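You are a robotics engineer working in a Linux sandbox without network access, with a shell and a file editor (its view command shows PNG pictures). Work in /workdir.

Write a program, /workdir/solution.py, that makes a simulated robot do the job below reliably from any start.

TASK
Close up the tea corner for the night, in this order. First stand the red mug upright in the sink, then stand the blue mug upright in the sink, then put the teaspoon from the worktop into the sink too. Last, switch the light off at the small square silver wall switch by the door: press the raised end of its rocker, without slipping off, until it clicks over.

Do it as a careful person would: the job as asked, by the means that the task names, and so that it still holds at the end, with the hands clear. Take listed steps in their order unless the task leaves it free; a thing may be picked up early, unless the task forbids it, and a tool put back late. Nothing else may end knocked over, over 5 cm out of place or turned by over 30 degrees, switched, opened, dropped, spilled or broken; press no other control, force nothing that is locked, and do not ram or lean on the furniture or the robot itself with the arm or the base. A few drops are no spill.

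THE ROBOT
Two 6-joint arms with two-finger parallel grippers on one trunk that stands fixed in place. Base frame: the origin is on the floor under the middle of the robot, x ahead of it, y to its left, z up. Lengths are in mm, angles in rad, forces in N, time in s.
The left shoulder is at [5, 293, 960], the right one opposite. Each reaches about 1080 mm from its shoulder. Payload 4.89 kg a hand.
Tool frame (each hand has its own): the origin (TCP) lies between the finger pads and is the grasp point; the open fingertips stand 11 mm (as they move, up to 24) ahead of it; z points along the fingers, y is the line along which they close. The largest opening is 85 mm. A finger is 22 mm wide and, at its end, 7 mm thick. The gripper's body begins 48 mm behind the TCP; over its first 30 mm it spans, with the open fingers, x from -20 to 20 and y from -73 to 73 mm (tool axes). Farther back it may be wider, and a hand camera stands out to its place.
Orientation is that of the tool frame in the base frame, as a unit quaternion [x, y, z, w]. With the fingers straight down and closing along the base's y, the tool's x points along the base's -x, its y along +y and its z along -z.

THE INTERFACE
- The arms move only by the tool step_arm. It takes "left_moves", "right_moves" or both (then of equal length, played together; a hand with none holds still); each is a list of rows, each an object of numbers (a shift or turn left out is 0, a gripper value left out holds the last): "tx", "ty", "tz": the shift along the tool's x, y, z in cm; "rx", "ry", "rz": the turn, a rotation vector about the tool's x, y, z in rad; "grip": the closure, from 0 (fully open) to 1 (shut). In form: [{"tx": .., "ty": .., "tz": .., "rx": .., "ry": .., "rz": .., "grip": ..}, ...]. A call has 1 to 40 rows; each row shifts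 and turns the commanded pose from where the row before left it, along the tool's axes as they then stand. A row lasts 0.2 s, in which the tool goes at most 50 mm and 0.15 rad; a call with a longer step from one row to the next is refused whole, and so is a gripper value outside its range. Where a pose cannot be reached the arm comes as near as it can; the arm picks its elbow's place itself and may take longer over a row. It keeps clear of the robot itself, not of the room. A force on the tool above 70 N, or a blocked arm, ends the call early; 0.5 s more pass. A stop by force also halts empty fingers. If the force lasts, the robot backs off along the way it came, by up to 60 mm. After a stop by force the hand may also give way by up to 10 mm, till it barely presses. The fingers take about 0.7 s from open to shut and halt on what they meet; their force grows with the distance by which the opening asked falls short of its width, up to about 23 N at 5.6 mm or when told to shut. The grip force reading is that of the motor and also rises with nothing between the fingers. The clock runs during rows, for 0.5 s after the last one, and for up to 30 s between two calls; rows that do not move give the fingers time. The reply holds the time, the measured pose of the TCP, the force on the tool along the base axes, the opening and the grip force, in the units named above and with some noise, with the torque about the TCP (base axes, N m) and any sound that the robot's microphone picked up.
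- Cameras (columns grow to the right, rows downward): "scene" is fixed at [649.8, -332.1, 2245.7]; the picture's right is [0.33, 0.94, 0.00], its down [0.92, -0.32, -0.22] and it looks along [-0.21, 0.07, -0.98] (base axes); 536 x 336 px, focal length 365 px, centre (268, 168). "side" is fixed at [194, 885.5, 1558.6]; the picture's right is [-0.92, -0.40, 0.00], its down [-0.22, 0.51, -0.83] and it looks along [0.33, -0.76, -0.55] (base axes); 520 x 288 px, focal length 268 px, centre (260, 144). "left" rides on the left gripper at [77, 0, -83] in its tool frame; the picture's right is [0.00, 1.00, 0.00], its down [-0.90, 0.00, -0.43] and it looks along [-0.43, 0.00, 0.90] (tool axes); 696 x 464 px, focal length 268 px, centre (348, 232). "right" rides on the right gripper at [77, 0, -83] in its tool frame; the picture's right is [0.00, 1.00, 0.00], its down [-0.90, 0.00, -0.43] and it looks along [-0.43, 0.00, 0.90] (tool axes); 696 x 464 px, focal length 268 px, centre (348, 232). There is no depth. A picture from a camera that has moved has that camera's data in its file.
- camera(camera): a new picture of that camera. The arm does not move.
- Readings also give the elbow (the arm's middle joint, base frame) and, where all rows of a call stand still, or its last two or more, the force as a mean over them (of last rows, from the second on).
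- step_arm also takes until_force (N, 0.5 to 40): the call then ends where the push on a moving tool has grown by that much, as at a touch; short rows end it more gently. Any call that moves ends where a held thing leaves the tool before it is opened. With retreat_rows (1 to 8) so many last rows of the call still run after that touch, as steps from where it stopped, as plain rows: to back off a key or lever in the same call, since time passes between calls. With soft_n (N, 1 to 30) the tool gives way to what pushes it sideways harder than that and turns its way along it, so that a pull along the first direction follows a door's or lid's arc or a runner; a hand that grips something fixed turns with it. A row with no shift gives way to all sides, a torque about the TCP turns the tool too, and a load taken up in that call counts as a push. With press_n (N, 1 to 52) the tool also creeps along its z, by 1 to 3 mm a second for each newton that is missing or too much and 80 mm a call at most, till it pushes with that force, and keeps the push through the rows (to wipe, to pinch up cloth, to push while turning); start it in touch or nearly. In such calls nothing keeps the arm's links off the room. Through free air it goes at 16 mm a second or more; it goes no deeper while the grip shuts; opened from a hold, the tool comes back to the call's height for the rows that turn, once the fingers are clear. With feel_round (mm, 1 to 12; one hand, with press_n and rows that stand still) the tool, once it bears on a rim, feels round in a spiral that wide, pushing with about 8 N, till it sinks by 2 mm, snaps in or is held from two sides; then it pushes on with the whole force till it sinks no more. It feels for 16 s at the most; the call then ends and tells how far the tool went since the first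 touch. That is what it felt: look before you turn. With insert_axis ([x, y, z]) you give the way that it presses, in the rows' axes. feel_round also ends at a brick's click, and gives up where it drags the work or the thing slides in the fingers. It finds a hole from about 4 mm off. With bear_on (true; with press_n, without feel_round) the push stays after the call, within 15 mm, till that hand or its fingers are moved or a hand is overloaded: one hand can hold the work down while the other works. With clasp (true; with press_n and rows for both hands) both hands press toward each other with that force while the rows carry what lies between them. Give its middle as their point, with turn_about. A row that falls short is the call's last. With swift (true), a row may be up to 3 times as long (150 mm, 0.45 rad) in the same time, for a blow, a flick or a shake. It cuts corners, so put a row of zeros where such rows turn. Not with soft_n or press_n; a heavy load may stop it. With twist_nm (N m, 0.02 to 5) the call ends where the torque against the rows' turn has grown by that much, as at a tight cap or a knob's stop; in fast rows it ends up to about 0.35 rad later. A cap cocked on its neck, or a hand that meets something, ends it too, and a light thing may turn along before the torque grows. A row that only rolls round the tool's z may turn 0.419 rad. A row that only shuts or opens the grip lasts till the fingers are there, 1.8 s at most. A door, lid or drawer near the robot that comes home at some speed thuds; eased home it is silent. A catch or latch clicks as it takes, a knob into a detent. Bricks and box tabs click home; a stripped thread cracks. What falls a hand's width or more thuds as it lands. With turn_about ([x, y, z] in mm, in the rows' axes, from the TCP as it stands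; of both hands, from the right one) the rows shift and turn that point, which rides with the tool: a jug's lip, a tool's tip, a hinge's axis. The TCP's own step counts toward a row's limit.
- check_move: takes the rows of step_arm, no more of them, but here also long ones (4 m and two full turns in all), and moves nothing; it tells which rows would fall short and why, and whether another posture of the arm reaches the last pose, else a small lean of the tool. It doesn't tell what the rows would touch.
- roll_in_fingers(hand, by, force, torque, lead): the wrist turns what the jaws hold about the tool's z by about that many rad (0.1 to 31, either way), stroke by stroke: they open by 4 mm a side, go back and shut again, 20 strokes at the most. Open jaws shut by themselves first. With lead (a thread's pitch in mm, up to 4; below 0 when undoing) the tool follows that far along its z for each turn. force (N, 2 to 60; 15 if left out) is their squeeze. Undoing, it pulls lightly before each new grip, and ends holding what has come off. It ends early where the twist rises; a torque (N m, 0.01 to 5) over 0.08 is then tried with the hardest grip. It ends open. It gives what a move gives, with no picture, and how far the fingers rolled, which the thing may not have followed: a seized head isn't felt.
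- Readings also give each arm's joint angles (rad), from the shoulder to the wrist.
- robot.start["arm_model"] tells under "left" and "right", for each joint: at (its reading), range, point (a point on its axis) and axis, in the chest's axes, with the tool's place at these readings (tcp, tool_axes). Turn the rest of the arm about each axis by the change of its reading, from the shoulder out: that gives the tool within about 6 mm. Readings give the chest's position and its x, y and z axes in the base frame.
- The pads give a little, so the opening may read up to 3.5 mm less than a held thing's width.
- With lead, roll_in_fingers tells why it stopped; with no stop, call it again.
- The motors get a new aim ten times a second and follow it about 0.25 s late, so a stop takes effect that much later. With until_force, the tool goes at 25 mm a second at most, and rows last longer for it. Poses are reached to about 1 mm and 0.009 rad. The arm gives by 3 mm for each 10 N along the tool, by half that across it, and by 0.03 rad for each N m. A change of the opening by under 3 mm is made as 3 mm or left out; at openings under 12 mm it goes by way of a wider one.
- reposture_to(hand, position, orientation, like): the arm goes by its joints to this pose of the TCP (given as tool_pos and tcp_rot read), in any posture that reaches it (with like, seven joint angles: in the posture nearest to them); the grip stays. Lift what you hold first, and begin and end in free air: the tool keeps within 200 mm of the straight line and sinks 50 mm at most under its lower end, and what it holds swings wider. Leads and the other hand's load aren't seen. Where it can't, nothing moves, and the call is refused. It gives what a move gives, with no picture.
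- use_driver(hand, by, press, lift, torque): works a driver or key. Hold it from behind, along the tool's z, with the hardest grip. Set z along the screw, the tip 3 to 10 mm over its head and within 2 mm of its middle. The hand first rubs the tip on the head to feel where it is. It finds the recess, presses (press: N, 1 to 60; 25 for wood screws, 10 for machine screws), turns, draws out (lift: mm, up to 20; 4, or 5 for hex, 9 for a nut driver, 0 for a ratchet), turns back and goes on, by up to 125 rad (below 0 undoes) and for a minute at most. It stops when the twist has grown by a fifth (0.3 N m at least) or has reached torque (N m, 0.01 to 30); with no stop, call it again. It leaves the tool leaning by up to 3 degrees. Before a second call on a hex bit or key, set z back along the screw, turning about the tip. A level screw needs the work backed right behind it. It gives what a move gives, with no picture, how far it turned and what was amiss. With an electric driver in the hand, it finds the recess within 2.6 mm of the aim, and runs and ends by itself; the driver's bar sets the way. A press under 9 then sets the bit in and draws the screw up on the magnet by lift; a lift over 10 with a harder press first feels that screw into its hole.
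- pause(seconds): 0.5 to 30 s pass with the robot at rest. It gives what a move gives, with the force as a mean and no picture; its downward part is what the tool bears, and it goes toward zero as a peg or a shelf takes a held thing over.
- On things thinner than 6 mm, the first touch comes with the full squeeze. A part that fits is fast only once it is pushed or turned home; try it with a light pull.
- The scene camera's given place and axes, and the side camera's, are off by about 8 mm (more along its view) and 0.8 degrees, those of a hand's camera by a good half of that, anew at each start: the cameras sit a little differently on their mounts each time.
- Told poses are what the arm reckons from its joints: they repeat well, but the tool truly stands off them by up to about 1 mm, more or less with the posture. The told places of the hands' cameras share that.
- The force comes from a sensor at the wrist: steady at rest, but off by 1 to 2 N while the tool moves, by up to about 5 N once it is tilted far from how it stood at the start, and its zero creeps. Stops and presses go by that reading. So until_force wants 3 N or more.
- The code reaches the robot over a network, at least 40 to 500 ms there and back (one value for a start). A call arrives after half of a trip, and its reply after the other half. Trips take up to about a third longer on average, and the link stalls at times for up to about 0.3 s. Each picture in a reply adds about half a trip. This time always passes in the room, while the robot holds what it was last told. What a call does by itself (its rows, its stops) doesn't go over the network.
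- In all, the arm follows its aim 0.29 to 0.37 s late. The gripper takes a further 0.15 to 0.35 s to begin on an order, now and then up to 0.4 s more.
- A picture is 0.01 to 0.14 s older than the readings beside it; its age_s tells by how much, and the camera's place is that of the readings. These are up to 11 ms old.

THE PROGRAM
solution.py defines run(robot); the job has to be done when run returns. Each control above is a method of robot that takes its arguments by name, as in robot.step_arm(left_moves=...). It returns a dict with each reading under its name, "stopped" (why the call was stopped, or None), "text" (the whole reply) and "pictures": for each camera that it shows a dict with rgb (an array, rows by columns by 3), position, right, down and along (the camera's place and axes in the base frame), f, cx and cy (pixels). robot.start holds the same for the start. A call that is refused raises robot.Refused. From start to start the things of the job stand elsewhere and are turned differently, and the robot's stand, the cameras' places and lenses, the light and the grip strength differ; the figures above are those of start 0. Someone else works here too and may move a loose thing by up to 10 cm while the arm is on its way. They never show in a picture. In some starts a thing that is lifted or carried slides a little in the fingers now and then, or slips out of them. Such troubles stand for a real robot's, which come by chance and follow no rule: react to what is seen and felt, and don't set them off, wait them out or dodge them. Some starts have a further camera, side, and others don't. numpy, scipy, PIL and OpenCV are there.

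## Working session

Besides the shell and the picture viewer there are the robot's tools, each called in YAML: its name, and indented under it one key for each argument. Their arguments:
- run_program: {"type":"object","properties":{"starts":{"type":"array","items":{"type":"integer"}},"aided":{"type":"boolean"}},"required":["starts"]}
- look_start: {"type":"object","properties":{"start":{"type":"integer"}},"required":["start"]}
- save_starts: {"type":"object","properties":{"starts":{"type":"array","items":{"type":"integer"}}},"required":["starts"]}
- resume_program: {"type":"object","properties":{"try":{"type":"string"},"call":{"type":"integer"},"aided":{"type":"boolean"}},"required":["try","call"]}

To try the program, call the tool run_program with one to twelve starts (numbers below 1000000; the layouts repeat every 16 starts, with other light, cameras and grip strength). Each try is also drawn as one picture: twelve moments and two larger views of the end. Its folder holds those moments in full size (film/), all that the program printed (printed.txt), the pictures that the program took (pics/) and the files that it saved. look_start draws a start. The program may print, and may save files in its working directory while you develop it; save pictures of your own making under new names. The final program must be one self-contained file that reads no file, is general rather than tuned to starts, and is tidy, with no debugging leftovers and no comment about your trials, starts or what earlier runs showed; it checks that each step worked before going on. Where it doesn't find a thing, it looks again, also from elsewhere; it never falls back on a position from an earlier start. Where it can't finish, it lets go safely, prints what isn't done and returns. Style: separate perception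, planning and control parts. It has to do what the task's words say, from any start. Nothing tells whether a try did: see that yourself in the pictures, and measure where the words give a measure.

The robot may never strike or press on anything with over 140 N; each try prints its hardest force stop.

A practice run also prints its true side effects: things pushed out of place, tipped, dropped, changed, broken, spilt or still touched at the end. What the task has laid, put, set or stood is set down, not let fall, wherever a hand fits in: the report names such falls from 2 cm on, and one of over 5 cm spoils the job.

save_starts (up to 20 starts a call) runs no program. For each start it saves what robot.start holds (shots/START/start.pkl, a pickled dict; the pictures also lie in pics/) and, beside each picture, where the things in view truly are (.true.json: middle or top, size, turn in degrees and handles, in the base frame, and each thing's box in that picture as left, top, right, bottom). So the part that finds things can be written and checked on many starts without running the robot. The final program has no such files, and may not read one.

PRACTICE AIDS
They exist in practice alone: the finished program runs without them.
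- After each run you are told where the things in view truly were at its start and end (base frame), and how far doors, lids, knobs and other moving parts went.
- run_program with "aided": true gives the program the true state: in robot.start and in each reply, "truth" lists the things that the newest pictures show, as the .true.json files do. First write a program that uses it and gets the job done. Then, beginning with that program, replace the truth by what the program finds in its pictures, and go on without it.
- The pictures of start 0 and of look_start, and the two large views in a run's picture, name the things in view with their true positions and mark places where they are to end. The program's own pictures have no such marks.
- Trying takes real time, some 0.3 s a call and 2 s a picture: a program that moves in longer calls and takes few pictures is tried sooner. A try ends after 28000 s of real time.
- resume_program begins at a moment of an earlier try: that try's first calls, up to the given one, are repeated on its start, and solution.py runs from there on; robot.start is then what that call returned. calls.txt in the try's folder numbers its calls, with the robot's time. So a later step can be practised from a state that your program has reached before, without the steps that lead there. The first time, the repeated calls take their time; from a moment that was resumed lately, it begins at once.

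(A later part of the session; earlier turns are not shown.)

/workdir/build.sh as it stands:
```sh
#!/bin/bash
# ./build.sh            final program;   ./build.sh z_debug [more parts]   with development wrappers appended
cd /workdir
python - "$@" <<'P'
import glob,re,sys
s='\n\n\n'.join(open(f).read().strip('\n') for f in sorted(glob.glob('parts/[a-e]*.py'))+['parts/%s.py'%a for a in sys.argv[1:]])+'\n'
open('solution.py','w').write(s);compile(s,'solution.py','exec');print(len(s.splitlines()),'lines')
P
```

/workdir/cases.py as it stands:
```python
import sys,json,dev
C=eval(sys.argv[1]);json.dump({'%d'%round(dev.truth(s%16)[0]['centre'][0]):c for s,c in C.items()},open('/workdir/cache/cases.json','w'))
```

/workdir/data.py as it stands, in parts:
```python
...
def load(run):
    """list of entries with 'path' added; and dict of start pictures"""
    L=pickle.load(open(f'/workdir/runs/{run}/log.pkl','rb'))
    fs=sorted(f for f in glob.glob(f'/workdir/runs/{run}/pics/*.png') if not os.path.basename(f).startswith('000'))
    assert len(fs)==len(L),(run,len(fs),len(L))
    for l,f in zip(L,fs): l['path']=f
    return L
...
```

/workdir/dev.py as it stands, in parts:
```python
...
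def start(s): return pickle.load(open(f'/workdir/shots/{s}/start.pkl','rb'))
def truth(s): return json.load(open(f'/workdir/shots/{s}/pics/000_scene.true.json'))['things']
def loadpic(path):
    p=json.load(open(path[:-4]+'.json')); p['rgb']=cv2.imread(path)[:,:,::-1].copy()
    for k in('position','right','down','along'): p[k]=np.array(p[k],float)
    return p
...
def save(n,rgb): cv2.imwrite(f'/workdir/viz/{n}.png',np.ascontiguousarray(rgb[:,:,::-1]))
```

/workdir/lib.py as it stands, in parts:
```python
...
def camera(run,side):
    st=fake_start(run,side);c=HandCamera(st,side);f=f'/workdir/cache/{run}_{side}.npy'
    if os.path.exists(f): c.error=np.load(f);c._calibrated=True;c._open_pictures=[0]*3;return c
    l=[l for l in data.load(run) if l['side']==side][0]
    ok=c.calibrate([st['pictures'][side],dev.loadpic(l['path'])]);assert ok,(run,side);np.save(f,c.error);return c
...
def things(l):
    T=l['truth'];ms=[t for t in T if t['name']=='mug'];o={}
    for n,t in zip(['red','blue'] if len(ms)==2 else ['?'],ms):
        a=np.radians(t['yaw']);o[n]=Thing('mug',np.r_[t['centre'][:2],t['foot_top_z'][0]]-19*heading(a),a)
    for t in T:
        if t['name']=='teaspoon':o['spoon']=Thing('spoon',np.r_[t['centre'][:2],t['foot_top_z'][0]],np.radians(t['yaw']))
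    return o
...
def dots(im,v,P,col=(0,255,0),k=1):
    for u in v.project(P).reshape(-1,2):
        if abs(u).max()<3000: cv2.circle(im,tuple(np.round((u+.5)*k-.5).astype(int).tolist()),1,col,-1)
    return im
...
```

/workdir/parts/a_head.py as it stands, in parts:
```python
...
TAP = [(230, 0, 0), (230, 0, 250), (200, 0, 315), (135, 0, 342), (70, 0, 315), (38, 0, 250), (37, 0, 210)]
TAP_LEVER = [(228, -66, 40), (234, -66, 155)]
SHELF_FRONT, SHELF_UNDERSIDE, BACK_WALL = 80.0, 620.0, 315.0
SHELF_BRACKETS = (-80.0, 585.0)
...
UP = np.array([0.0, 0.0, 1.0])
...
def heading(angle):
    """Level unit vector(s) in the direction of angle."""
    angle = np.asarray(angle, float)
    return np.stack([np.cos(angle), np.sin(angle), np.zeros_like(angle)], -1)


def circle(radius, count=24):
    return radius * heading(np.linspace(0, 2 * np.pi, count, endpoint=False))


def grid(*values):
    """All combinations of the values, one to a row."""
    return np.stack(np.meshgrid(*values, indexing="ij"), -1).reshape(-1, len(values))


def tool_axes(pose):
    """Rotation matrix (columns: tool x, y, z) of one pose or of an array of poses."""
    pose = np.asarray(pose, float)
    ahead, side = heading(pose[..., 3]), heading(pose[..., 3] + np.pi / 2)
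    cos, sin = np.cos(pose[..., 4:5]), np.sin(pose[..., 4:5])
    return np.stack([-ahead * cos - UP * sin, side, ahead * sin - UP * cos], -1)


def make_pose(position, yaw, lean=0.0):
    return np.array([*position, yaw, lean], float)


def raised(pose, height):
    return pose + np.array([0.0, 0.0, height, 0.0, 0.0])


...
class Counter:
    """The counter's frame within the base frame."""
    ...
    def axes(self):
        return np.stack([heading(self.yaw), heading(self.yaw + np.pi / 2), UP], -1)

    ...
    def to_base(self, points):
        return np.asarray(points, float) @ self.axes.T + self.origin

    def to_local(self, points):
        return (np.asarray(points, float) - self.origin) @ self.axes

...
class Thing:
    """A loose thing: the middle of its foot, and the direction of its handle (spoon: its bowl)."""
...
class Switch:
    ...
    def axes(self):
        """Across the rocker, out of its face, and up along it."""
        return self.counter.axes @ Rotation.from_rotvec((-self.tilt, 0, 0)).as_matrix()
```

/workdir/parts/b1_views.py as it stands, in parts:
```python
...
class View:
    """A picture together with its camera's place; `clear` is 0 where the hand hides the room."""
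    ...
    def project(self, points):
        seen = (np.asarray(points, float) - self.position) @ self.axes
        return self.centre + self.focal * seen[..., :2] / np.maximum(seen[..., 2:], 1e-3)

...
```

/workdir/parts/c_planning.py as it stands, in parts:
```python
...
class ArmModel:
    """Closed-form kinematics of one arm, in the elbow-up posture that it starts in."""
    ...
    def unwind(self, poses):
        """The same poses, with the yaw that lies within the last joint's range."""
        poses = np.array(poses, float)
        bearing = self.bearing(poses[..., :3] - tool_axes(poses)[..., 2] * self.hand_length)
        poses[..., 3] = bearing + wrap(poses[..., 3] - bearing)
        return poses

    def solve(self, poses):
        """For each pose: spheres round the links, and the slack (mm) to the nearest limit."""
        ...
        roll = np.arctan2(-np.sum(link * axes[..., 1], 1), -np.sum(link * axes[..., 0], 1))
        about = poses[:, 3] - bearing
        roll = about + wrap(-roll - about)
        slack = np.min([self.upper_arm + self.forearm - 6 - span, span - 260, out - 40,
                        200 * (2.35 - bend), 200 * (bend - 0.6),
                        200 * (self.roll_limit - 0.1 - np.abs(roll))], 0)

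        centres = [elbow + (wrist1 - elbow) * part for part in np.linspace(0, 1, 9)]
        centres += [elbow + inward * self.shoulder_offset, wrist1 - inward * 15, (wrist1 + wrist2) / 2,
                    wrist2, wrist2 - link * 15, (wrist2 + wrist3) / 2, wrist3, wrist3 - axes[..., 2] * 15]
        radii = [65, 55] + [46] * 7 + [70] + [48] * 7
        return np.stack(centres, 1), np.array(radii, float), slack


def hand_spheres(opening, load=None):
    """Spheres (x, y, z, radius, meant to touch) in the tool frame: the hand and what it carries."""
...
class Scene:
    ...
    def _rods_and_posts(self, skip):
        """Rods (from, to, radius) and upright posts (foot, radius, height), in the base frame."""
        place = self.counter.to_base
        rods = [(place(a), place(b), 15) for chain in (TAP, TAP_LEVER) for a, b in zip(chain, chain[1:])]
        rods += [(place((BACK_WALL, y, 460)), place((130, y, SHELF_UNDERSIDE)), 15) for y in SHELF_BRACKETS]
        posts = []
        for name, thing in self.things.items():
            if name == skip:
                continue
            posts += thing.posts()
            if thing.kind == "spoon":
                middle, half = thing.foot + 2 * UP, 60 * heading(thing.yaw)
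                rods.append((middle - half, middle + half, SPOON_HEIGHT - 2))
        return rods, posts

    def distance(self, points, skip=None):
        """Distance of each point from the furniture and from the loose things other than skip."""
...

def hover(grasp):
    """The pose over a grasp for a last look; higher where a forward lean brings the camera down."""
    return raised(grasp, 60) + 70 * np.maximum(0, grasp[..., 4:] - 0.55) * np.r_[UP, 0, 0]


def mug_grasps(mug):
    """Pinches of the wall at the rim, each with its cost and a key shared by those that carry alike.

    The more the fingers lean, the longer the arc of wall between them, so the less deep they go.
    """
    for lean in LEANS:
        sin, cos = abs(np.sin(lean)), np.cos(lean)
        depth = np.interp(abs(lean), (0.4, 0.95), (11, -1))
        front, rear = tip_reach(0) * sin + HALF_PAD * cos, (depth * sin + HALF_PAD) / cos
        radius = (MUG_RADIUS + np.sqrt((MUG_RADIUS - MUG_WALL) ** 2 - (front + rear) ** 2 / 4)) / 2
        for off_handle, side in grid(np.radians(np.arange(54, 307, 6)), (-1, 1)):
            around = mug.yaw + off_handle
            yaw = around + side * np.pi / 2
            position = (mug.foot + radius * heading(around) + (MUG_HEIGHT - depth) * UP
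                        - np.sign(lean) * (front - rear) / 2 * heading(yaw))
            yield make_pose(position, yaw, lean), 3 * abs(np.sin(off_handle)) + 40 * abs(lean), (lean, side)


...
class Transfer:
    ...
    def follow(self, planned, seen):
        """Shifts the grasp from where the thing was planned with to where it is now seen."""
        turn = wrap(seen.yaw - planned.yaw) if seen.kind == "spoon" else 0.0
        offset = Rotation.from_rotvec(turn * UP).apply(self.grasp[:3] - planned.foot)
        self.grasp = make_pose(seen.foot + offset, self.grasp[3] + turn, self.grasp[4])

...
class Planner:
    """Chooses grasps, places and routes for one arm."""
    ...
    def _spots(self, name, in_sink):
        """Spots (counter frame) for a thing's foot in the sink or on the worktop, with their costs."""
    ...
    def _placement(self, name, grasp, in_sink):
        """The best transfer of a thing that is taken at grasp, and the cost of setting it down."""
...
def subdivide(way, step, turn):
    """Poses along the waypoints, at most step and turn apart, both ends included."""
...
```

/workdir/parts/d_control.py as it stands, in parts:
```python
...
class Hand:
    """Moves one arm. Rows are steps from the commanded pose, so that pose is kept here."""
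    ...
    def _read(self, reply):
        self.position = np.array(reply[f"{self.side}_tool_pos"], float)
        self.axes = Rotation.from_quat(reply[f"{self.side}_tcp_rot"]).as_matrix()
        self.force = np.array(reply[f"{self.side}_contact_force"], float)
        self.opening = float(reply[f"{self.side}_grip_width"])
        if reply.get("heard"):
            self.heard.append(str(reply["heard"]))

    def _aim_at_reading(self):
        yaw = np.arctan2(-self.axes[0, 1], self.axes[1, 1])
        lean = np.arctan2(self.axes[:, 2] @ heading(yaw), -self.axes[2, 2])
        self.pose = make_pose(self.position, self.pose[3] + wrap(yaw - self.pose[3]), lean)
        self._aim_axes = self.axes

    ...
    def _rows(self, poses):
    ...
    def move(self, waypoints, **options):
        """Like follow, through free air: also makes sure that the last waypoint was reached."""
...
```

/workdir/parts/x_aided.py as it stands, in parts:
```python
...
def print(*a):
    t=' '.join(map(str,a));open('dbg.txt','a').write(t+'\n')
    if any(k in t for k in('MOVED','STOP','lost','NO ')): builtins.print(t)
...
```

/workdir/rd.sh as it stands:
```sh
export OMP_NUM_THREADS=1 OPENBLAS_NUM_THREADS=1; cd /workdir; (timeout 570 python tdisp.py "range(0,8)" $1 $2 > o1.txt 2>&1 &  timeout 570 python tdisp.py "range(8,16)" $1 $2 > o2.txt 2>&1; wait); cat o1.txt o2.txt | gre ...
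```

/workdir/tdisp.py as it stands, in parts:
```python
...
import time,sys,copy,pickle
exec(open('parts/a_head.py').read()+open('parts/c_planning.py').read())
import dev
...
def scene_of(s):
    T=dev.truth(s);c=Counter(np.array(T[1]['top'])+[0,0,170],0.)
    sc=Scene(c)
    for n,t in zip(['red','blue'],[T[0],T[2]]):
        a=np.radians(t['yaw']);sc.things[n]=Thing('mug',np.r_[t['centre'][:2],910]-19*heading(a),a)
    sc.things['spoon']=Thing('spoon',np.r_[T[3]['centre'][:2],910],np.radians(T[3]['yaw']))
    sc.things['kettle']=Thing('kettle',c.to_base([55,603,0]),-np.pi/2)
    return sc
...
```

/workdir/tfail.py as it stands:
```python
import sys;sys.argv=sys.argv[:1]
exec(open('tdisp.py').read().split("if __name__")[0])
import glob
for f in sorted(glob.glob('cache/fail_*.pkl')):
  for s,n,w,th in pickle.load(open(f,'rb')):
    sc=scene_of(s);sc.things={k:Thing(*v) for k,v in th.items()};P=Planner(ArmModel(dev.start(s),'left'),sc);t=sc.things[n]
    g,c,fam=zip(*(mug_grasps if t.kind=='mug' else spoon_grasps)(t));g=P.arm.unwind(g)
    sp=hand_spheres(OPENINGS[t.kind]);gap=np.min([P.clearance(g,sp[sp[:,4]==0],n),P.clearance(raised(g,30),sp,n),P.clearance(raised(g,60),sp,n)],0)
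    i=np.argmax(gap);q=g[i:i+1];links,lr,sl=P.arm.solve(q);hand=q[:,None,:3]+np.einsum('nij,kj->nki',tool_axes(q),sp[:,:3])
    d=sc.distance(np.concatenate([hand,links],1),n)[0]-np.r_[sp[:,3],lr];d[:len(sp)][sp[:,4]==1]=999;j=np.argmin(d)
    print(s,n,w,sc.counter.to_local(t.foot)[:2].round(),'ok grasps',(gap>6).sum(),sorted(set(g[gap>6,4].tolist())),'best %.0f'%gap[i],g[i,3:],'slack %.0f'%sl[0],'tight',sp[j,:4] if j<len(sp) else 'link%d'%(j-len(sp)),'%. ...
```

```bash
cd /workdir; sed -n 33,52p runs/013_start4/dbg.txt; for s in 10 15 12 5 7; do echo "-- $s"; sed -n '/SIM put/,/_carry/p' runs/013_start$s/dbg.txt | grep -E "^transfer|_take|_set_down" ; done
```

```text
 _observe blue -> mug@[969.7 147.8 909.4]/104 | [ 586.4  173.1 1233.4] o84.8 f[0.4 0.1 0.8]
_search blue -> None | [ 586.4  173.1 1233.4] o84.8 f[0.4 0.1 0.8]
 transfer blue -> T([ 981.1  116.6 1002.5    0.5] lean 0.82 -> [ 660.2 -151.7  832.5   -1.7]) 
 _observe blue -> mug@[969.3 147.9 909.4]/104 | [ 896.9  133.1 1124.4] o39.6 f[0.5 0.6 1.1]
_inspect blue -> True | [ 896.9  133.1 1124.4] o39.6 f[0.5 0.6 1.1]
transfer blue -> T([ 980.7  116.7 1002.5    0.5] lean 0.82 -> [ 660.2 -151.7  832.5   -1.7]) 
 _observe blue -> mug@[971.  149.1 909.4]/108 | [ 981.   117.4 1081. ] o39.6 f[0.9 1.4 0.5]
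_reach blue -> True | [ 982.9  118.1 1081.6] o39.6 f[1.5 1.6 0.9]
 is_holding -> True | [ 982.8  117.9 1002.3] o10.0 f[0.7 0.4 1.3]
_take blue -> True | [ 982.8  117.9 1002.3] o10.0 f[0.7 0.4 1.3]
  is_holding -> True | [ 660.9 -153.9  863.8] o9.6 f[ 1.7  0.3 -1.7]
  follow -> stopped in row 15 (left hand): the arm was blocked (forearm on something outside); the commanded pose is now the measured one | [ 663.9 -154.2  844.9] o9.6 f[ 2.   0.  -2.2]
  is_holding -> True | [ 663.8 -154.4  844.4] o9.6 f[ 1.7  0.5 -2.3]
 _set_down blue -> True | [ 663.9 -154.5  844.8] o32.4 f[1.9 0.3 0.1]
_carry blue -> True | [ 659.9  -96.7 1037.4] o32.4 f[2.2 0.  0.1]
 _observe blue -> mug@[ 693.4 -165.2  739.4]/340 | [ 622.8 -186.5 1131.4] o85.2 f[0.4 0.8 1.5]
_search blue -> None | [ 622.8 -186.5 1131.4] o85.2 f[0.4 0.8 1.5]
 transfer spoon -> T([493.4  75.3 934.9  -2. ] lean 0.00 -> [786.9 -80.7 764.9   0. ]) 
 _observe spoon -> spoon@[499.8  88.9 909.4]/67 | [ 502.3  107.  1138.3] o28.0 f[ 1.2 -1.2  0.7]
_inspect spoon -> True | [ 502.3  107.  1138.3] o28.0 f[ 1.2 -1.2  0.7]
-- 10
transfer blue -> T([1000.3  242.8 1002.5    0.4] lean 0.82 -> [ 774.9 -153.5  832.5   -1.7]) 
_take blue -> True | [1000.3  243.6 1002.9] o10.7 f[0.2 0.2 3. ]
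 _set_down blue -> True | [ 775.6 -154.1  833.3] o32.6 f[-0.8 -1.7  1.2]
-- 15
transfer blue -> T([ 968.5  213.  1002.1    0.9] lean 0.82 -> [ 724.4 -153.7  832.1   -1.7]) 
transfer blue -> T([1010.3  163.2 1002.1    0.5] lean 0.82 -> [ 659.5 -142.3  832.1   -1.7]) 
_take blue -> True | [1010.1  163.2 1002.1] o10.8 f[-0.5 -0.1  2.7]
 _set_down blue -> True | [ 659.  -142.1  832.8] o32.4 f[ 0.8 -0.3 -0.8]
-- 12
transfer blue -> T([ 979.6  162.3 1002.7    0.2] lean 0.82 -> [ 710.6 -172.   832.7   -1.7]) 
_take blue -> True | [ 981.4  162.7 1002.5] o10.0 f[-2.7  0.3  0.3]
 _set_down blue -> True | [ 710.4 -171.   832.9] o32.5 f[-1.3 -4.5 -2.4]
-- 5
transfer blue -> T([ 989.4  195.8 1002.4    0.7] lean 0.82 -> [ 754.5 -133.2  832.4   -1.7]) 
_take blue -> True | [ 989.6  198.  1002. ] o11.1 f[ 1.1 -0.9  2.5]
 _set_down blue -> True | [ 754.4 -133.4  832.5] o32.4 f[-2.5 -0.1 -0.4]
-- 7
transfer spoon -> T([730.  493.9 936.9   1.1] lean 0.20 -> [832.7  19.8 766.9  -0. ]) 
_take spoon -> True | [730.4 494.8 937.6] o7.2 f[ 0.8  0.1 -0.5]
 _set_down spoon -> True | [831.8  18.7 767.7] o20.0 f[ 1.5 -0.4 -0.4]
```

View /workdir/runs/013_start4/film.png

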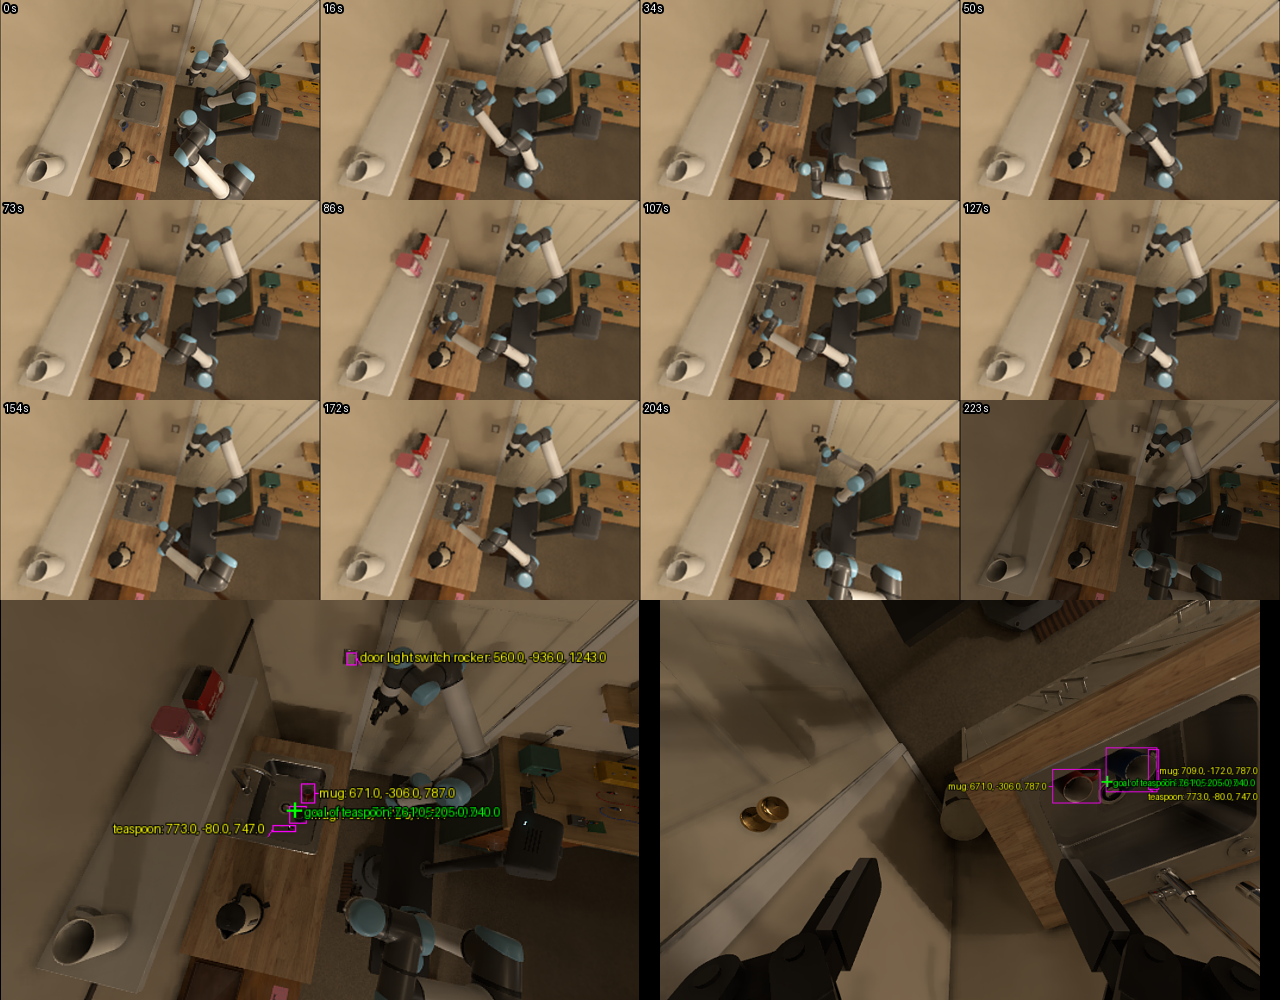

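```bash
cd /workdir; cat > t.py <<'E'
import sys
exec(open('tdisp.py').read().split("if __name__")[0])
for s,p in ((4,[663.9,-154.2,844.9,-1.745,.82]),(10,[775.6,-154.1,833.3,-1.745,.82]),(15,[659,-142.1,832.8,-1.745,.82]),(12,[710.4,-171,832.9,-1.745,.82]),(5,[754.4,-133.4,832.5,-1.745,.82])):
    sc=scene_of(s);del sc.things['red'],sc.things['blue'];A=ArmModel(dev.start(s),'left');L,r,sl=A.solve(np.array([p]));d=sc.distance(L)[0]
    print(s,sl,'d',d.round());print('  wrist1',L[0,8].round(),'local',sc.counter.to_local(L[0,8]).round(),'L7',sc.counter.to_local(L[0,7]).round(),'elbow',L[0,0].round(),'wrist2',sc.counter.to_local(L[0,12]).round())
print(r)
E
python t.py; ls runs/013_start4/film; grep -n "" runs/013_start4/calls.txt | sed -n 58,68p
```

```text
4 [34.74] d [317. 285. 255. 225. 195. 165. 135. 105.  75. 327.  75.  75.  75.  72.  86.  97. 107.]
  wrist1 [651. 174. 988.] local [-110.  379.   78.] L7 [-145.  395.  108.] elbow [ 366.  297. 1228.] wrist2 [-157.  262.   78.]
10 [32.84] d [236. 213. 192. 172. 150. 131. 110.  89.  69. 246.  69.  69.  71.  68.  85.  99. 104.]
  wrist1 [755. 172. 982.] local [-56. 327.  72.] L7 [-98. 343.  92.] elbow [ 421.  295. 1147.] wrist2 [-98. 207.  72.]
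15 [34.2] d [318. 285. 253. 222. 190. 159. 127.  96.  65. 327.  64.  65.  65.  62.  78.  93.  99.]
  wrist1 [644. 186. 978.] local [-117.  341.   68.] L7 [-151.  355.   99.] elbow [ 367.  301. 1229.] wrist2 [-163.  223.   68.]
12 [34.65] d [281. 249. 222. 195. 169. 143. 116.  90.  64. 295.  64.  64.  64.  60.  74.  87.  96.]
  wrist1 [698. 157. 977.] local [-113.  362.   67.] L7 [-151.  379.   93.] elbow [ 393.  287. 1188.] wrist2 [-161.  245.   67.]
5 [32.33] d [265. 238. 214. 190. 166. 142. 118.  93.  69. 275.  69.  69.  69.  67.  78.  90.  97.]
  wrist1 [731. 192. 982.] local [-80. 347.  72.] L7 [-121.  362.   96.] elbow [ 408.  306. 1175.] wrist2 [-120.  227.   72.]
[65. 55. 46. 46. 46. 46. 46. 46. 46. 70. 48. 48. 48. 48. 48. 48. 48.]
00_0s.png
01_16s.png
02_34s.png
03_50s.png
04_73s.png
05_86s.png
06_107s.png
07_127s.png
08_154s.png
09_172s.png
10_204s.png
11_223s.png
58:58 121.5 s step_arm
59:59 122.7 s pause
60:60 127.4 s step_arm
61:61 128.6 s pause
62:62 130.3 s step_arm
63:63 133.4 s step_arm
64:64 137.9 s step_arm
65:65 138.2 s camera
66:66 142.7 s step_arm
67:67 142.9 s camera
68:68 145.6 s step_arm
```

```bash
cd /workdir; python - <<'E'
import cv2,numpy as np
a=cv2.imread('runs/013_start4/film/07_127s.png');print(a.shape)
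h,w=a.shape[:2];c=a[int(.3*h):int(.98*h),int(.3*w):int(.78*w)];cv2.imwrite('viz/k.png',cv2.resize(c,None,fx=900/c.shape[0],fy=900/c.shape[0],interpolation=cv2.INTER_CUBIC))
E
```

```text
(400, 640, 3)
```

View /workdir/viz/k.png

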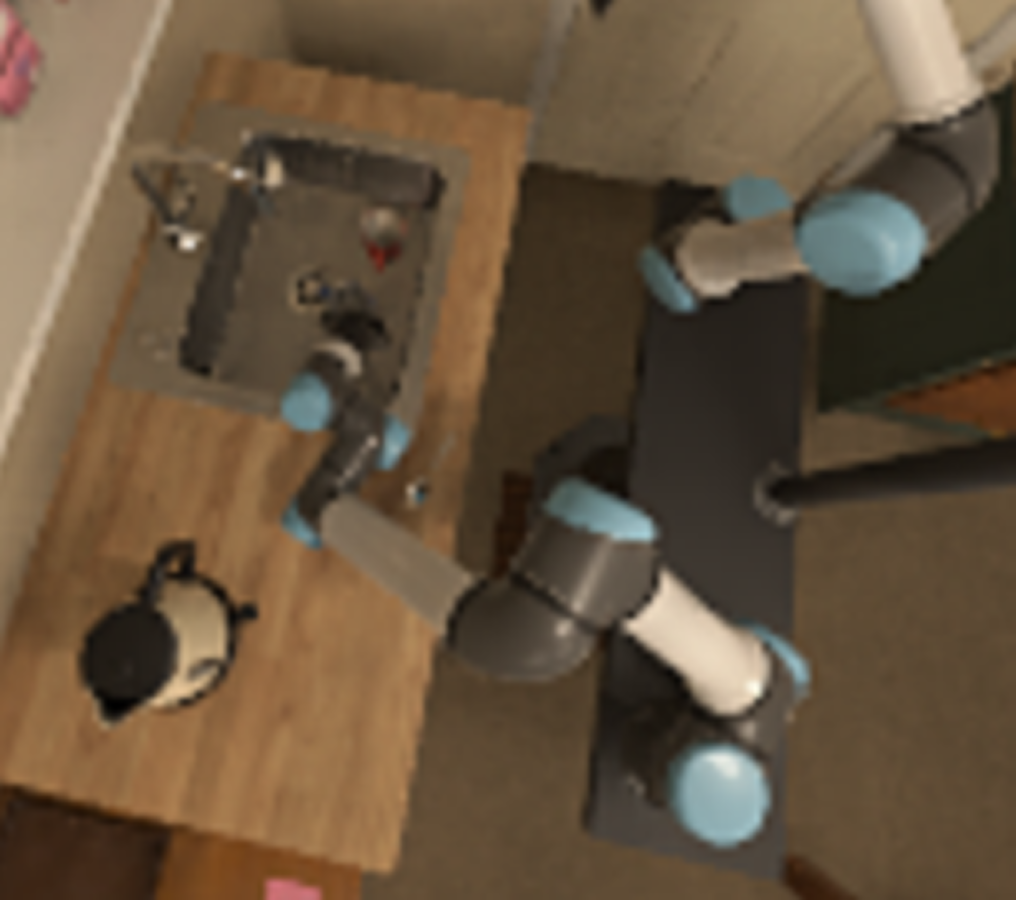

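```bash
cd /workdir; cat > parts/z_probe.py <<'E'
def run(robot):
    h = Hand(robot, "left"); print(h.pose, robot.start['left_elbow'], robot.start['left_joint angles'])
    for k in range(8):
        r = robot.step_arm(left_moves=h._rows(subdivide([h.pose, raised(h.pose, -4)], 2, .1)[1:]), until_force=4)
        h._read(r); h._aim_at_reading()
        print(h.position, h.force, r['left_elbow'], r['left_joint angles'], r['stopped'])
        if r['stopped']: break
    for c in ('right', 'side'):
        try: robot.camera(camera=c)
        except Exception as e: print(e)
E
./build.sh z_probe
```

```text
1493 lines
```

resume_program:
  try: "013_start4"
  call: 59
  aided: true

```text
start 4: the program ran to its end; ended at 134 s after 10 calls; force stops 0; side effects: mug blue is still touched; picture: runs/014_start4/film.png
truly, at the start (base frame, mm): mug middle [517.0, 363.0, 957.0], turned 164.0 degrees; sink bowl inside top [761.0, -205.0, 740.0], turned -90.0 degrees; mug middle [879.0, 123.0, 957.0], turned 103.0 degrees; teaspoon middle [498.0, 89.0, 917.0], turned 68.0 degrees; door light switch rocker middle [560.0, -936.0, 1243.0], turned to 7.0 degrees (shut -7.0, open 7.0)
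truly, at the end (base frame, mm): mug middle [671.0, -306.0, 787.0], turned 94.0 degrees; sink bowl inside top [761.0, -205.0, 740.0], turned -90.0 degrees; mug middle [710.0, -170.0, 788.0], turned -24.0 degrees; teaspoon middle [498.0, 89.0, 917.0], turned 68.0 degrees; door light switch rocker middle [560.0, -936.0, 1243.0], turned to 7.0 degrees (shut -7.0, open 7.0); plug middle [990.0, -15.0, 926.0], turned -90.0 degrees; tap lever middle [996.0, -265.0, 982.0], turned to 0.0 degrees (shut 0.0, open 40.0); tap spout middle [918.0, -205.0, 1182.0], turned to 0.0 degrees (shut 0.0, open 60.0); left tea counter sink cupboard door middle [495.0, -29.0, 438.0], turned to 0.0 degrees (shut 0.0, open 94.0)
truly, parts that move: door light switch rocker turns from -7 (shut) to 7 (open) degrees: 7 at the start, 7 to 7 on the way, 7 at the end; kettle lid turns from 0 (shut) to 82 (open) degrees: -0 at the start, -0 to -0 on the way, -0 at the end; kettle switch turns from 0 (shut) to 14 (open) degrees: 0 at the start, 0 to 0 on the way, 0 at the end; tap spout turns from 0 (shut) to 60 (open) degrees: 0 at the start, 0 to 0 on the way, 0 at the end; tap lever turns from 0 (shut) to 40 (open) degrees: 0 at the start, 0 to 0 on the way, 0 at the end; top tea counter drawer slides from 0 (shut) to 475 (open) mm: 0 at the start, 0 to 0 on the way, 0 at the end; second tea counter drawer slides from 0 (shut) to 475 (open) mm: 0 at the start, 0 to 0 on the way, 0 at the end; right tea counter sink cupboard door turns from 0 (shut) to 94 (open) degrees: 0 at the start, 0 to 0 on the way, 0 at the end
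[ 6.60800000e+02 -1.54000000e+02  8.63900000e+02 -1.74431360e+00
  8.24163129e-01] [356.0, 294.1, 1238.1] [0.382, 0.857, 0.0, 1.346, 2.421, 0.768, -1.267]
[ 660.4 -153.3  859.8] [ 2.   0.4 -2.3] [356.0, 292.9, 1237.1] [0.382, 0.86, 0.0, 1.349, 2.431, 0.771, -1.267] None
[ 660.7 -153.9  855.7] [ 2.3  0.3 -1.8] [357.8, 291.9, 1235.0] [0.384, 0.867, 0.0, 1.351, 2.438, 0.773, -1.267] None
[ 660.7 -153.4  851.3] [ 1.7  1.  -2.1] [360.0, 292.0, 1233.2] [0.382, 0.873, 0.0, 1.353, 2.445, 0.771, -1.267] None
[ 660.6 -153.3  848. ] [ 3.   0.8 -1.6] [360.9, 291.2, 1231.1] [0.384, 0.878, 0.0, 1.353, 2.452, 0.771, -1.267] None
[ 660.3 -153.9  843.5] [ 2.4 -0.1 -2.4] [361.8, 289.8, 1229.0] [0.384, 0.885, 0.0, 1.353, 2.459, 0.773, -1.267] None
[ 661.  -154.1  839.3] [ 1.8  1.3 -2.5] [363.9, 290.2, 1227.1] [0.384, 0.892, 0.0, 1.351, 2.466, 0.773, -1.267] None
[ 660.6 -153.8  835.8] [ 2.4  0.7 -2.4] [365.0, 288.9, 1224.9] [0.384, 0.897, 0.0, 1.354, 2.471, 0.773, -1.267] None
[ 660.7 -154.2  832.8] [ 1.9  1.1 -1.7] [367.0, 288.9, 1222.9] [0.384, 0.902, 0.0, 1.353, 2.478, 0.773, -1.265] None
```

```bash
cd /workdir; cat > parts/z_probe.py <<'E'
def run(robot):
    h = Hand(robot, "left")
    h.move([raised(h.pose, -27)], step=5)
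    for k in range(8):
        r = robot.step_arm(left_moves=h._rows(subdivide([h.pose, raised(h.pose, -2.5)], 2.6, .1)[1:]) + [{'tx': 0.0}] * 2)
        h._read(r); h.pose = raised(h.pose, -2.5); h._aim_axes = tool_axes(h.pose)
        print(round(h.pose[2], 1), h.position, h.force, r['left_ft_torque'], h.opening, r['stopped'])
        if r['stopped']: break
E
./build.sh z_probe
```

```text
1491 lines
```

resume_program:
  try: "013_start4"
  call: 59
  aided: true

```text
start 4: the program ran to its end; ended at 135 s after 8 calls; force stops 0; side effects: mug blue is still touched; picture: runs/015_start4/film.png
truly, at the start (base frame, mm): mug middle [517.0, 363.0, 957.0], turned 164.0 degrees; sink bowl inside top [761.0, -205.0, 740.0], turned -90.0 degrees; mug middle [879.0, 123.0, 957.0], turned 103.0 degrees; teaspoon middle [498.0, 89.0, 917.0], turned 68.0 degrees; door light switch rocker middle [560.0, -936.0, 1243.0], turned to 7.0 degrees (shut -7.0, open 7.0)
truly, at the end (base frame, mm): mug middle [671.0, -306.0, 787.0], turned 94.0 degrees; sink bowl inside top [761.0, -205.0, 740.0], turned -90.0 degrees; mug middle [714.0, -171.0, 790.0], turned -24.0 degrees; teaspoon middle [498.0, 89.0, 917.0], turned 68.0 degrees; door light switch rocker middle [560.0, -936.0, 1243.0], turned to 7.0 degrees (shut -7.0, open 7.0); plug middle [990.0, -15.0, 926.0], turned -90.0 degrees; tap lever middle [996.0, -265.0, 982.0], turned to 0.0 degrees (shut 0.0, open 40.0); tap spout middle [918.0, -205.0, 1182.0], turned to 0.0 degrees (shut 0.0, open 60.0); left tea counter sink cupboard door middle [495.0, -29.0, 438.0], turned to 0.0 degrees (shut 0.0, open 94.0)
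truly, parts that move: door light switch rocker turns from -7 (shut) to 7 (open) degrees: 7 at the start, 7 to 7 on the way, 7 at the end; tap lever turns from 0 (shut) to 40 (open) degrees: 0 at the start, 0 to 0 on the way, 0 at the end; tap spout turns from 0 (shut) to 60 (open) degrees: 0 at the start, 0 to 0 on the way, 0 at the end; left tea counter sink cupboard door turns from 0 (shut) to 94 (open) degrees: 0 at the start, 0 to 0 on the way, 0 at the end
834.4 [ 660.5 -153.7  834.2] [ 2.3  0.6 -2.3] [0.04, 0.29, -0.21] 9.6 None
831.9 [ 660.5 -153.7  832.6] [ 2.4  1.  -1.7] [0.08, 0.31, -0.21] 9.6 None
829.4 [ 661.  -153.7  832.9] [ 2.7  1.  -1.8] [0.04, 0.34, -0.24] 9.6 None
826.9 [ 661.5 -154.   833.2] [ 2.2  1.  -1.6] [0.07, 0.28, -0.18] 9.6 None
824.4 [ 662.3 -154.3  833.8] [ 2.1  0.9 -2.4] [0.0, 0.29, -0.19] 9.6 None
821.9 [ 662.7 -154.5  834.2] [ 2.1  1.5 -2.6] [-0.09, 0.29, -0.18] 9.6 None
819.4 [ 664.4 -154.9  834.5] [ 2.3  0.2 -2.4] [0.07, 0.31, -0.23] 9.6 stopped in row 3 (left hand): the arm was blocked (forearm on something outside); the commanded pose is now the measured one
```

```bash
cd /workdir
cat > parts/z_probe.py <<'E'
def run(robot):
    np.set_printoptions(precision=0, suppress=True)
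    h = Hand(robot, "left"); A = ArmModel(pickle_start, "left"); c = Counter(np.array([761, -205, 910.]), 0.)
    for name, xy, yaw, lean in (("w1 only", (-60, -60), -1.745, .95), ("cap", (130, 130), -.85, 1.2), ("w2 only", (-90, 20), -1.0, 1.1)):
        p = make_pose(c.to_base((*xy, 200)), yaw, lean)
        low = raised(p, 100 - c.to_local(A.solve(p[None])[0][0, 8])[2])
        print(name, h.move([p, low]), A.solve(low[None])[2])
        for k in range(30):
            s = h.follow([raised(h.pose, -2)], step=2.1, settle=True)
            if s or h.position[2] - h.pose[2] > 2.5: break
        q = np.r_[h.position, h.pose[3:]]; L = c.to_local(A.solve(q[None])[0][0])
        print('  tcp', c.to_local(h.position), 'F', h.force, 'w1', L[8], 'w2', L[12], 'w3', L[15], s)
        h.move([raised(h.pose, 60), p])
import pickle
pickle_start = pickle.load(open('/workdir/shots/4/start.pkl', 'rb'))
E
./build.sh z_probe; python - <<'E'
exec(open('/workdir/tdisp.py').read().split("if __name__")[0])
A=ArmModel(dev.start(4),'left');sc=scene_of(4);c=sc.counter;sc.things={'kettle':sc.things['kettle']};sp=hand_spheres(85)
for name, xy, yaw, lean in (("w1 only", (-60, -60), -1.745, .95), ("cap", (130, 130), -.85, 1.2), ("w2 only", (-90, 20), -1.0, 1.1)):
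    p = make_pose(c.to_base((*xy, 200)), yaw, lean);low = raised(p, 50 - c.to_local(A.solve(p[None])[0][0, 8])[2]);L,r,sl=A.solve(low[None]);L=c.to_local(L[0])
    hand=low[:3]+sp[:,:3]@tool_axes(low).T
    print(name,sl,A.solve(p[None])[2],c.to_local(low[:3]).round(),L[8].round(),L[12].round(),L[15].round(),'hand gap',(sc.distance(hand)-sp[:,3]).min().round())
E
```

```text
1498 lines
w1 only [15.65] [15.65] [-60. -60. -53.] [-51. 289.  50.] [-109.  176.   50.] [-26. 134.  87.] hand gap 49.0
cap [86.36] [86.36] [130. 130.  53.] [-26. 433.  50.] [-60. 311.  50.] [-19. 300. 141.] hand gap -16.0
w2 only [105.99] [105.99] [-90.  20.  27.] [-190.  337.   50.] [-251.  226.   50.] [-207.  202.  136.] hand gap -3.0
```

```bash
cd /workdir; python - <<'E'
exec(open('/workdir/tdisp.py').read().split("if __name__")[0])
A=ArmModel(dev.start(4),'left');sc=scene_of(4);c=sc.counter;sc.things={'kettle':sc.things['kettle']};sp=hand_spheres(85);R=[]
for x,y,yaw,lean in grid(np.arange(-100,120,20),np.arange(-100,200,20),np.arange(-1.6,0,.1),[.8,.9,1,1.1]):
    p = make_pose(c.to_base((x,y,200)), yaw, lean);low = raised(p, 45 - c.to_local(A.solve(p[None])[0][0, 8])[2]);L,r,sl=A.solve(low[None]);L=c.to_local(L[0])
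    g=(sc.distance(low[:3]+sp[:,:3]@tool_axes(low).T)-sp[:,3]).min()
    if g>10 and sl>10 and L[12,0]>-270 and (L[12,1]>275 or L[12,0]<-235): R.append((round(L[15,2]-L[12,2]),x,y,round(yaw,2),lean,L[8].round().tolist(),L[12].round().tolist()))
R.sort();print(len(R),*R[-3:],*R[:2],sep='\n')
E
```

```text
455
(89, np.float64(0.0), np.float64(120.0), np.float64(-0.3), np.float64(1.1), [-183.0, 317.0, 45.0], [-246.0, 207.0, 45.0])
(89, np.float64(0.0), np.float64(140.0), np.float64(-0.4), np.float64(1.1), [-183.0, 358.0, 45.0], [-239.0, 244.0, 45.0])
(89, np.float64(0.0), np.float64(140.0), np.float64(-0.3), np.float64(1.1), [-186.0, 337.0, 45.0], [-247.0, 226.0, 45.0])
(45, np.float64(-80.0), np.float64(40.0), np.float64(-1.6), np.float64(1.0), [-112.0, 394.0, 45.0], [-157.0, 275.0, 45.0])
(45, np.float64(-40.0), np.float64(60.0), np.float64(-1.5), np.float64(0.9), [-94.0, 399.0, 45.0], [-137.0, 279.0, 45.0])
```

```bash
cd /workdir; sed -i 's/("cap", (130, 130), -.85, 1.2), ("w2 only", (-90, 20), -1.0, 1.1))/("cap", (0, 120), -.3, 1.1))/' parts/z_probe.py; ./build.sh z_probe
```

```text
1498 lines
```

resume_program:
  try: "013_start4"
  call: 109
  aided: true

```text
start 4: the program ran to its end; ended at 291 s after 42 calls; force stops 0; side effects: none; picture: runs/016_start4/film.png
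truly, at the start (base frame, mm): mug middle [517.0, 363.0, 957.0], turned 164.0 degrees; sink bowl inside top [761.0, -205.0, 740.0], turned -90.0 degrees; mug middle [879.0, 123.0, 957.0], turned 103.0 degrees; teaspoon middle [498.0, 89.0, 917.0], turned 68.0 degrees; door light switch rocker middle [560.0, -936.0, 1243.0], turned to 7.0 degrees (shut -7.0, open 7.0)
truly, at the end (base frame, mm): mug middle [671.0, -306.0, 787.0], turned 94.0 degrees; sink bowl inside top [761.0, -205.0, 740.0], turned -90.0 degrees; mug middle [709.0, -172.0, 787.0], turned -25.0 degrees; teaspoon middle [773.0, -80.0, 747.0], turned -180.0 degrees; door light switch rocker middle [560.0, -936.0, 1243.0], turned to -7.0 degrees (shut -7.0, open 7.0); tap spout middle [918.0, -205.0, 1182.0], turned to 0.0 degrees (shut 0.0, open 60.0); plug middle [990.0, -15.0, 926.0], turned -90.0 degrees; tap lever middle [996.0, -265.0, 982.0], turned to 0.0 degrees (shut 0.0, open 40.0)
truly, parts that move: door light switch rocker turns from -7 (shut) to 7 (open) degrees: 7 at the start, -7 to 7 on the way, -7 at the end; tap lever turns from 0 (shut) to 40 (open) degrees: 0 at the start, 0 to 0 on the way, 0 at the end; tap spout turns from 0 (shut) to 60 (open) degrees: 0 at the start, 0 to 0 on the way, 0 at the end; kettle switch turns from 0 (shut) to 14 (open) degrees: 0 at the start, 0 to 0 on the way, 0 at the end; kettle lid turns from 0 (shut) to 82 (open) degrees: -0 at the start, -0 to -0 on the way, -0 at the end; left tea counter sink cupboard door turns from 0 (shut) to 94 (open) degrees: 0 at the start, 0 to 0 on the way, 0 at the end
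w1 only None [16.]
  tcp [-59. -61. -38.] F [2. 0. 1.] w1 [-51. 289.  65.] w2 [-108.  175.   65.] w3 [-25. 133. 103.] None
cap None [116.]
  tcp [  0. 120.  46.] F [3. 2. 2.] w1 [-182.  317.   67.] w2 [-246.  207.   67.] w3 [-206.  184.  156.] None
```

```bash
cd /workdir; cat > t.py <<'E'
exec(open('lib.py').read())
ims=[]
for run in sorted(glob.glob('runs/011_*'))[:12]:
    s=int(run.split('start')[1])%16;c=Counter(np.array(dev.truth(s)[1]['top'])+[0,0,170.],0)
    L=pickle.load(open(run+'/looks.pkl','rb'));pics=sorted(p for p in glob.glob(run+'/pics/*left.png') if '000_' not in p)
    i=2;v=View(dev.loadpic(pics[i]));v.position,v.axes=L[i]['position'],L[i]['axes'];k=4
    im=cv2.resize(np.clip(v.rgb*1.4,0,255).astype(np.uint8),None,fx=k,fy=k,interpolation=cv2.INTER_CUBIC);foot=c.to_base([229,190,0])
    for r,z in((24,3),(10,32)): dots(im,v,foot+circle(r,12)+z*UP,k=k)
    u=(v.project(foot+10*UP)*k).astype(int);u=np.clip(u,130,[696*k-130,464*k-130]);ims.append(im[u[1]-130:u[1]+130,u[0]-130:u[0]+130])
dev.save('k',np.vstack([np.hstack(ims[:6]),np.hstack(ims[6:])]))
E
python t.py; grep -l plug runs/015_start4/pics/* runs/014_start4/pics/* 2>/dev/null | head; ls runs/014_start4 runs/014_start4/pics
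```

```text
runs/014_start4:
calls.txt
film
film.png
pics
printed.txt
solution.py

runs/014_start4/pics:
087_right.json
087_right.png
088_side.json
088_side.png
```

View /workdir/viz/k.png

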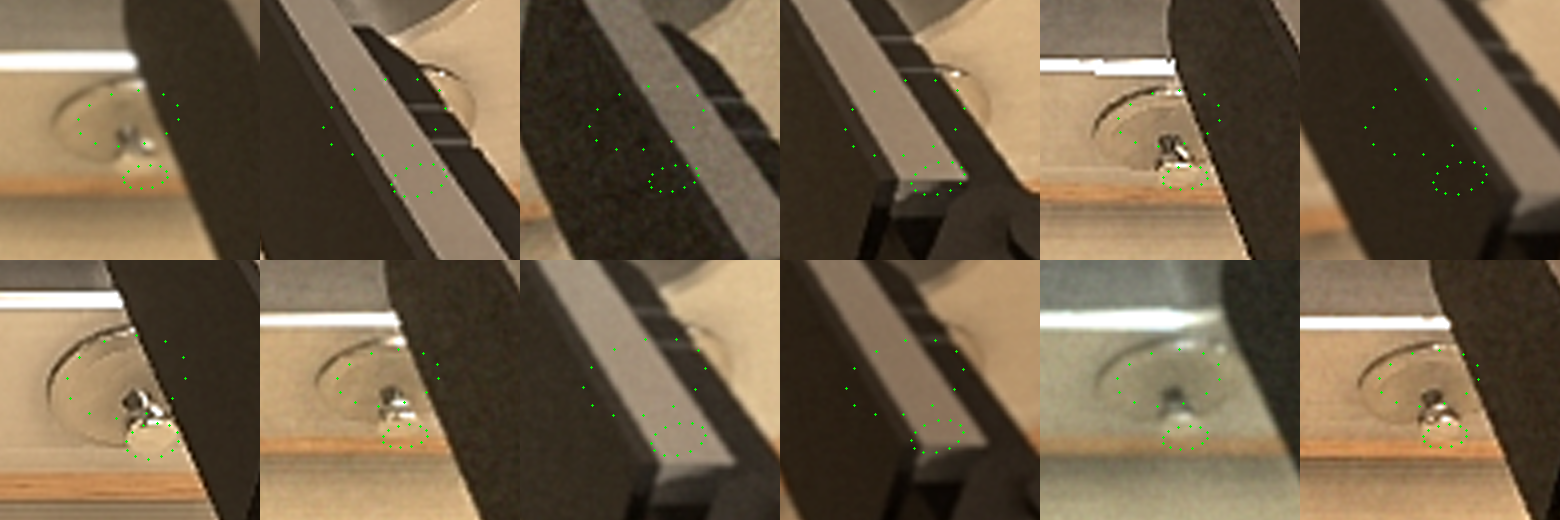

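```bash
cd /workdir; python - <<'E'
p='parts/a_head.py'; s=open(p).read()
s=s.replace('''SHELF_FRONT,''','''LEDGE = [(228, -200, 3), (228, 195, 3)]   # behind the bowl, where the plug is kept
SHELF_FRONT,''',1)
open(p,'w').write(s)
p='parts/c_planning.py'; s=open(p).read()
s=s.replace('''        rods = [(place(a), place(b), 15) for chain in (TAP, TAP_LEVER) for a, b in zip(chain, chain[1:])]
''','''        rods = [(place(a), place(b), radius) for chain, radius in ((TAP, 15), (TAP_LEVER, 15), (LEDGE, 32))
                for a, b in zip(chain, chain[1:])]
''')
s=s.replace('''        centres += [elbow + inward * self.shoulder_offset, wrist1 - inward * 15, (wrist1 + wrist2) / 2,
                    wrist2, wrist2 - link * 15, (wrist2 + wrist3) / 2, wrist3, wrist3 - axes[..., 2] * 15]
        radii = [65, 55] + [46] * 7 + [70] + [48] * 7
''','''        centres += [elbow + inward * self.shoulder_offset, (wrist1 + wrist2) / 2, wrist2, (wrist2 + wrist3) / 2, wrist3]
        radii = [67] * 9 + [72] + [62] * 4
''')
open(p,'w').write(s)
E
bash rd.sh red,blue,spoon 24; tail -qn1 o1.txt o2.txt; python tfail.py
```

```text
10 blue NONE dir 0 [235. 349.] base [1046.  194.] yaw -129
10 blue NONE dir 30 [222. 399.] base [1033.  244.] yaw -143
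15 blue NONE dir 30 [238. 388.] base [999. 233.] yaw -170
16 layouts 679 cases 314 s
layout 7 49 cases 16 s 5
layout 15 42 cases 13 s 5
10 blue NONE [235. 349.] ok grasps 1 [0.95] best 10 [0.69 0.95] slack 15 tight link8 10
10 blue NONE [222. 399.] ok grasps 0 [] best -2 [0.86 0.95] slack -2 tight link8 -7
15 blue NONE [238. 388.] ok grasps 1 [0.95] best 10 [0.7  0.95] slack 12 tight link7 10
```

```bash
cd /workdir; sed -i 's/P.clearance(raised(g,60),sp,n)/P.clearance(hover(g),sp,n)/' tfail.py; python tfail.py; cat > t.py <<'E'
import sys;sys.argv=sys.argv[:1]
exec(open('tdisp.py').read().split("if __name__")[0])
for s,n,w,th in pickle.load(open('cache/fail_8.pkl','rb')):
    sc=scene_of(s);sc.things={k:Thing(*v) for k,v in th.items()};P=Planner(ArmModel(dev.start(s),'left'),sc);t=sc.things[n]
    g=P.arm.unwind([g for g,c,f in mug_grasps(t) if f[0]==.95]);print(len(P._spots(n,False)[0]),P._placement(n,g[0],False)[1],P._placement(n,g[1],False)[1])
E
python t.py
```

```text
10 blue NONE [235. 349.] ok grasps 0 [] best -1 [0.58 0.95] slack 27 tight link8 -1
10 blue NONE [222. 399.] ok grasps 0 [] best -2 [0.86 0.95] slack -2 tight link8 -7
15 blue NONE [238. 388.] ok grasps 0 [] best 1 [0.59 0.95] slack 27 tight link8 1
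44 31.620409518497006 28.073314002191943
44 31.995409518497006 27.698314002191943
61 36.53279174455905 29.889802808929836
```

```bash
cd /workdir; python - <<'E'
p='parts/c_planning.py'; s=open(p).read()
a=s.index('def hover(grasp):'); b=s.index('def mug_grasps')
s=s[:a]+'''def hover(grasp):
    """The pose over a grasp for a last look; higher and drawn back where the lean brings the camera down."""
    pose = raised(grasp, 60)
    pose[..., :3] += np.maximum(0, grasp[..., 4:] - 0.55) * (70 * UP - 60 * heading(grasp[..., 3]))
    return pose


'''+s[b:]
open(p,'w').write(s)
E
bash rd.sh blue 36; tail -qn1 o1.txt o2.txt; python tfail.py; ./build.sh z_debug z_sim;  python cases.py "{4:['put','blue',208,353],10:['put','blue',228,350,.95],15:['put','blue',235,375,.95],7:['put','spoon',-75,590],12:['put','spoon',-105,660],5:['put','spoon',130,350]}"
```

```text
4 blue NOROUTE dir 60 [172. 396.] base [933. 191.] yaw 117
10 blue NONE dir 20 [229. 384.] base [1040.  229.] yaw -143
10 blue NONE dir 40 [212. 414.] base [1023.  259.] yaw -157
11 blue NOROUTE dir 80 [ 77. 406.] base [838. 251.] yaw 76
15 blue NONE dir 60 [202. 425.] base [963. 270.] yaw -156
15 blue NOROUTE dir 90 [152. 408.] base [913. 253.] yaw -156
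16 layouts 358 cases 170 s
layout 7 25 cases 9 s 4
layout 15 25 cases 11 s 8
4 blue NOROUTE [172. 396.] ok grasps 13 [0.2, 0.82, 0.95] best 22 [0.06 0.95] slack 114 tight link8 22
10 blue NONE [229. 384.] ok grasps 0 [] best -6 [0.86 0.95] slack -4 tight link8 2
10 blue NONE [212. 414.] ok grasps 0 [] best -1 [0.4  0.95] slack 77 tight link8 -1
11 blue NOROUTE [ 77. 406.] ok grasps 161 [-0.75, -0.55, -0.38, -0.2, 0.0, 0.2, 0.38, 0.55, 0.7, 0.82, 0.95] best 45 [0.8 0.7] slack 38 tight [  0.  46. -50.  19.] 49
15 blue NONE [202. 425.] ok grasps 0 [] best -1 [0.11 0.95] slack 122 tight link8 -1
15 blue NOROUTE [152. 408.] ok grasps 37 [0.0, 0.2, 0.38, 0.55, 0.7, 0.82, 0.95] best 36 [0.32 0.95] slack 75 tight link8 36
1574 lines
```

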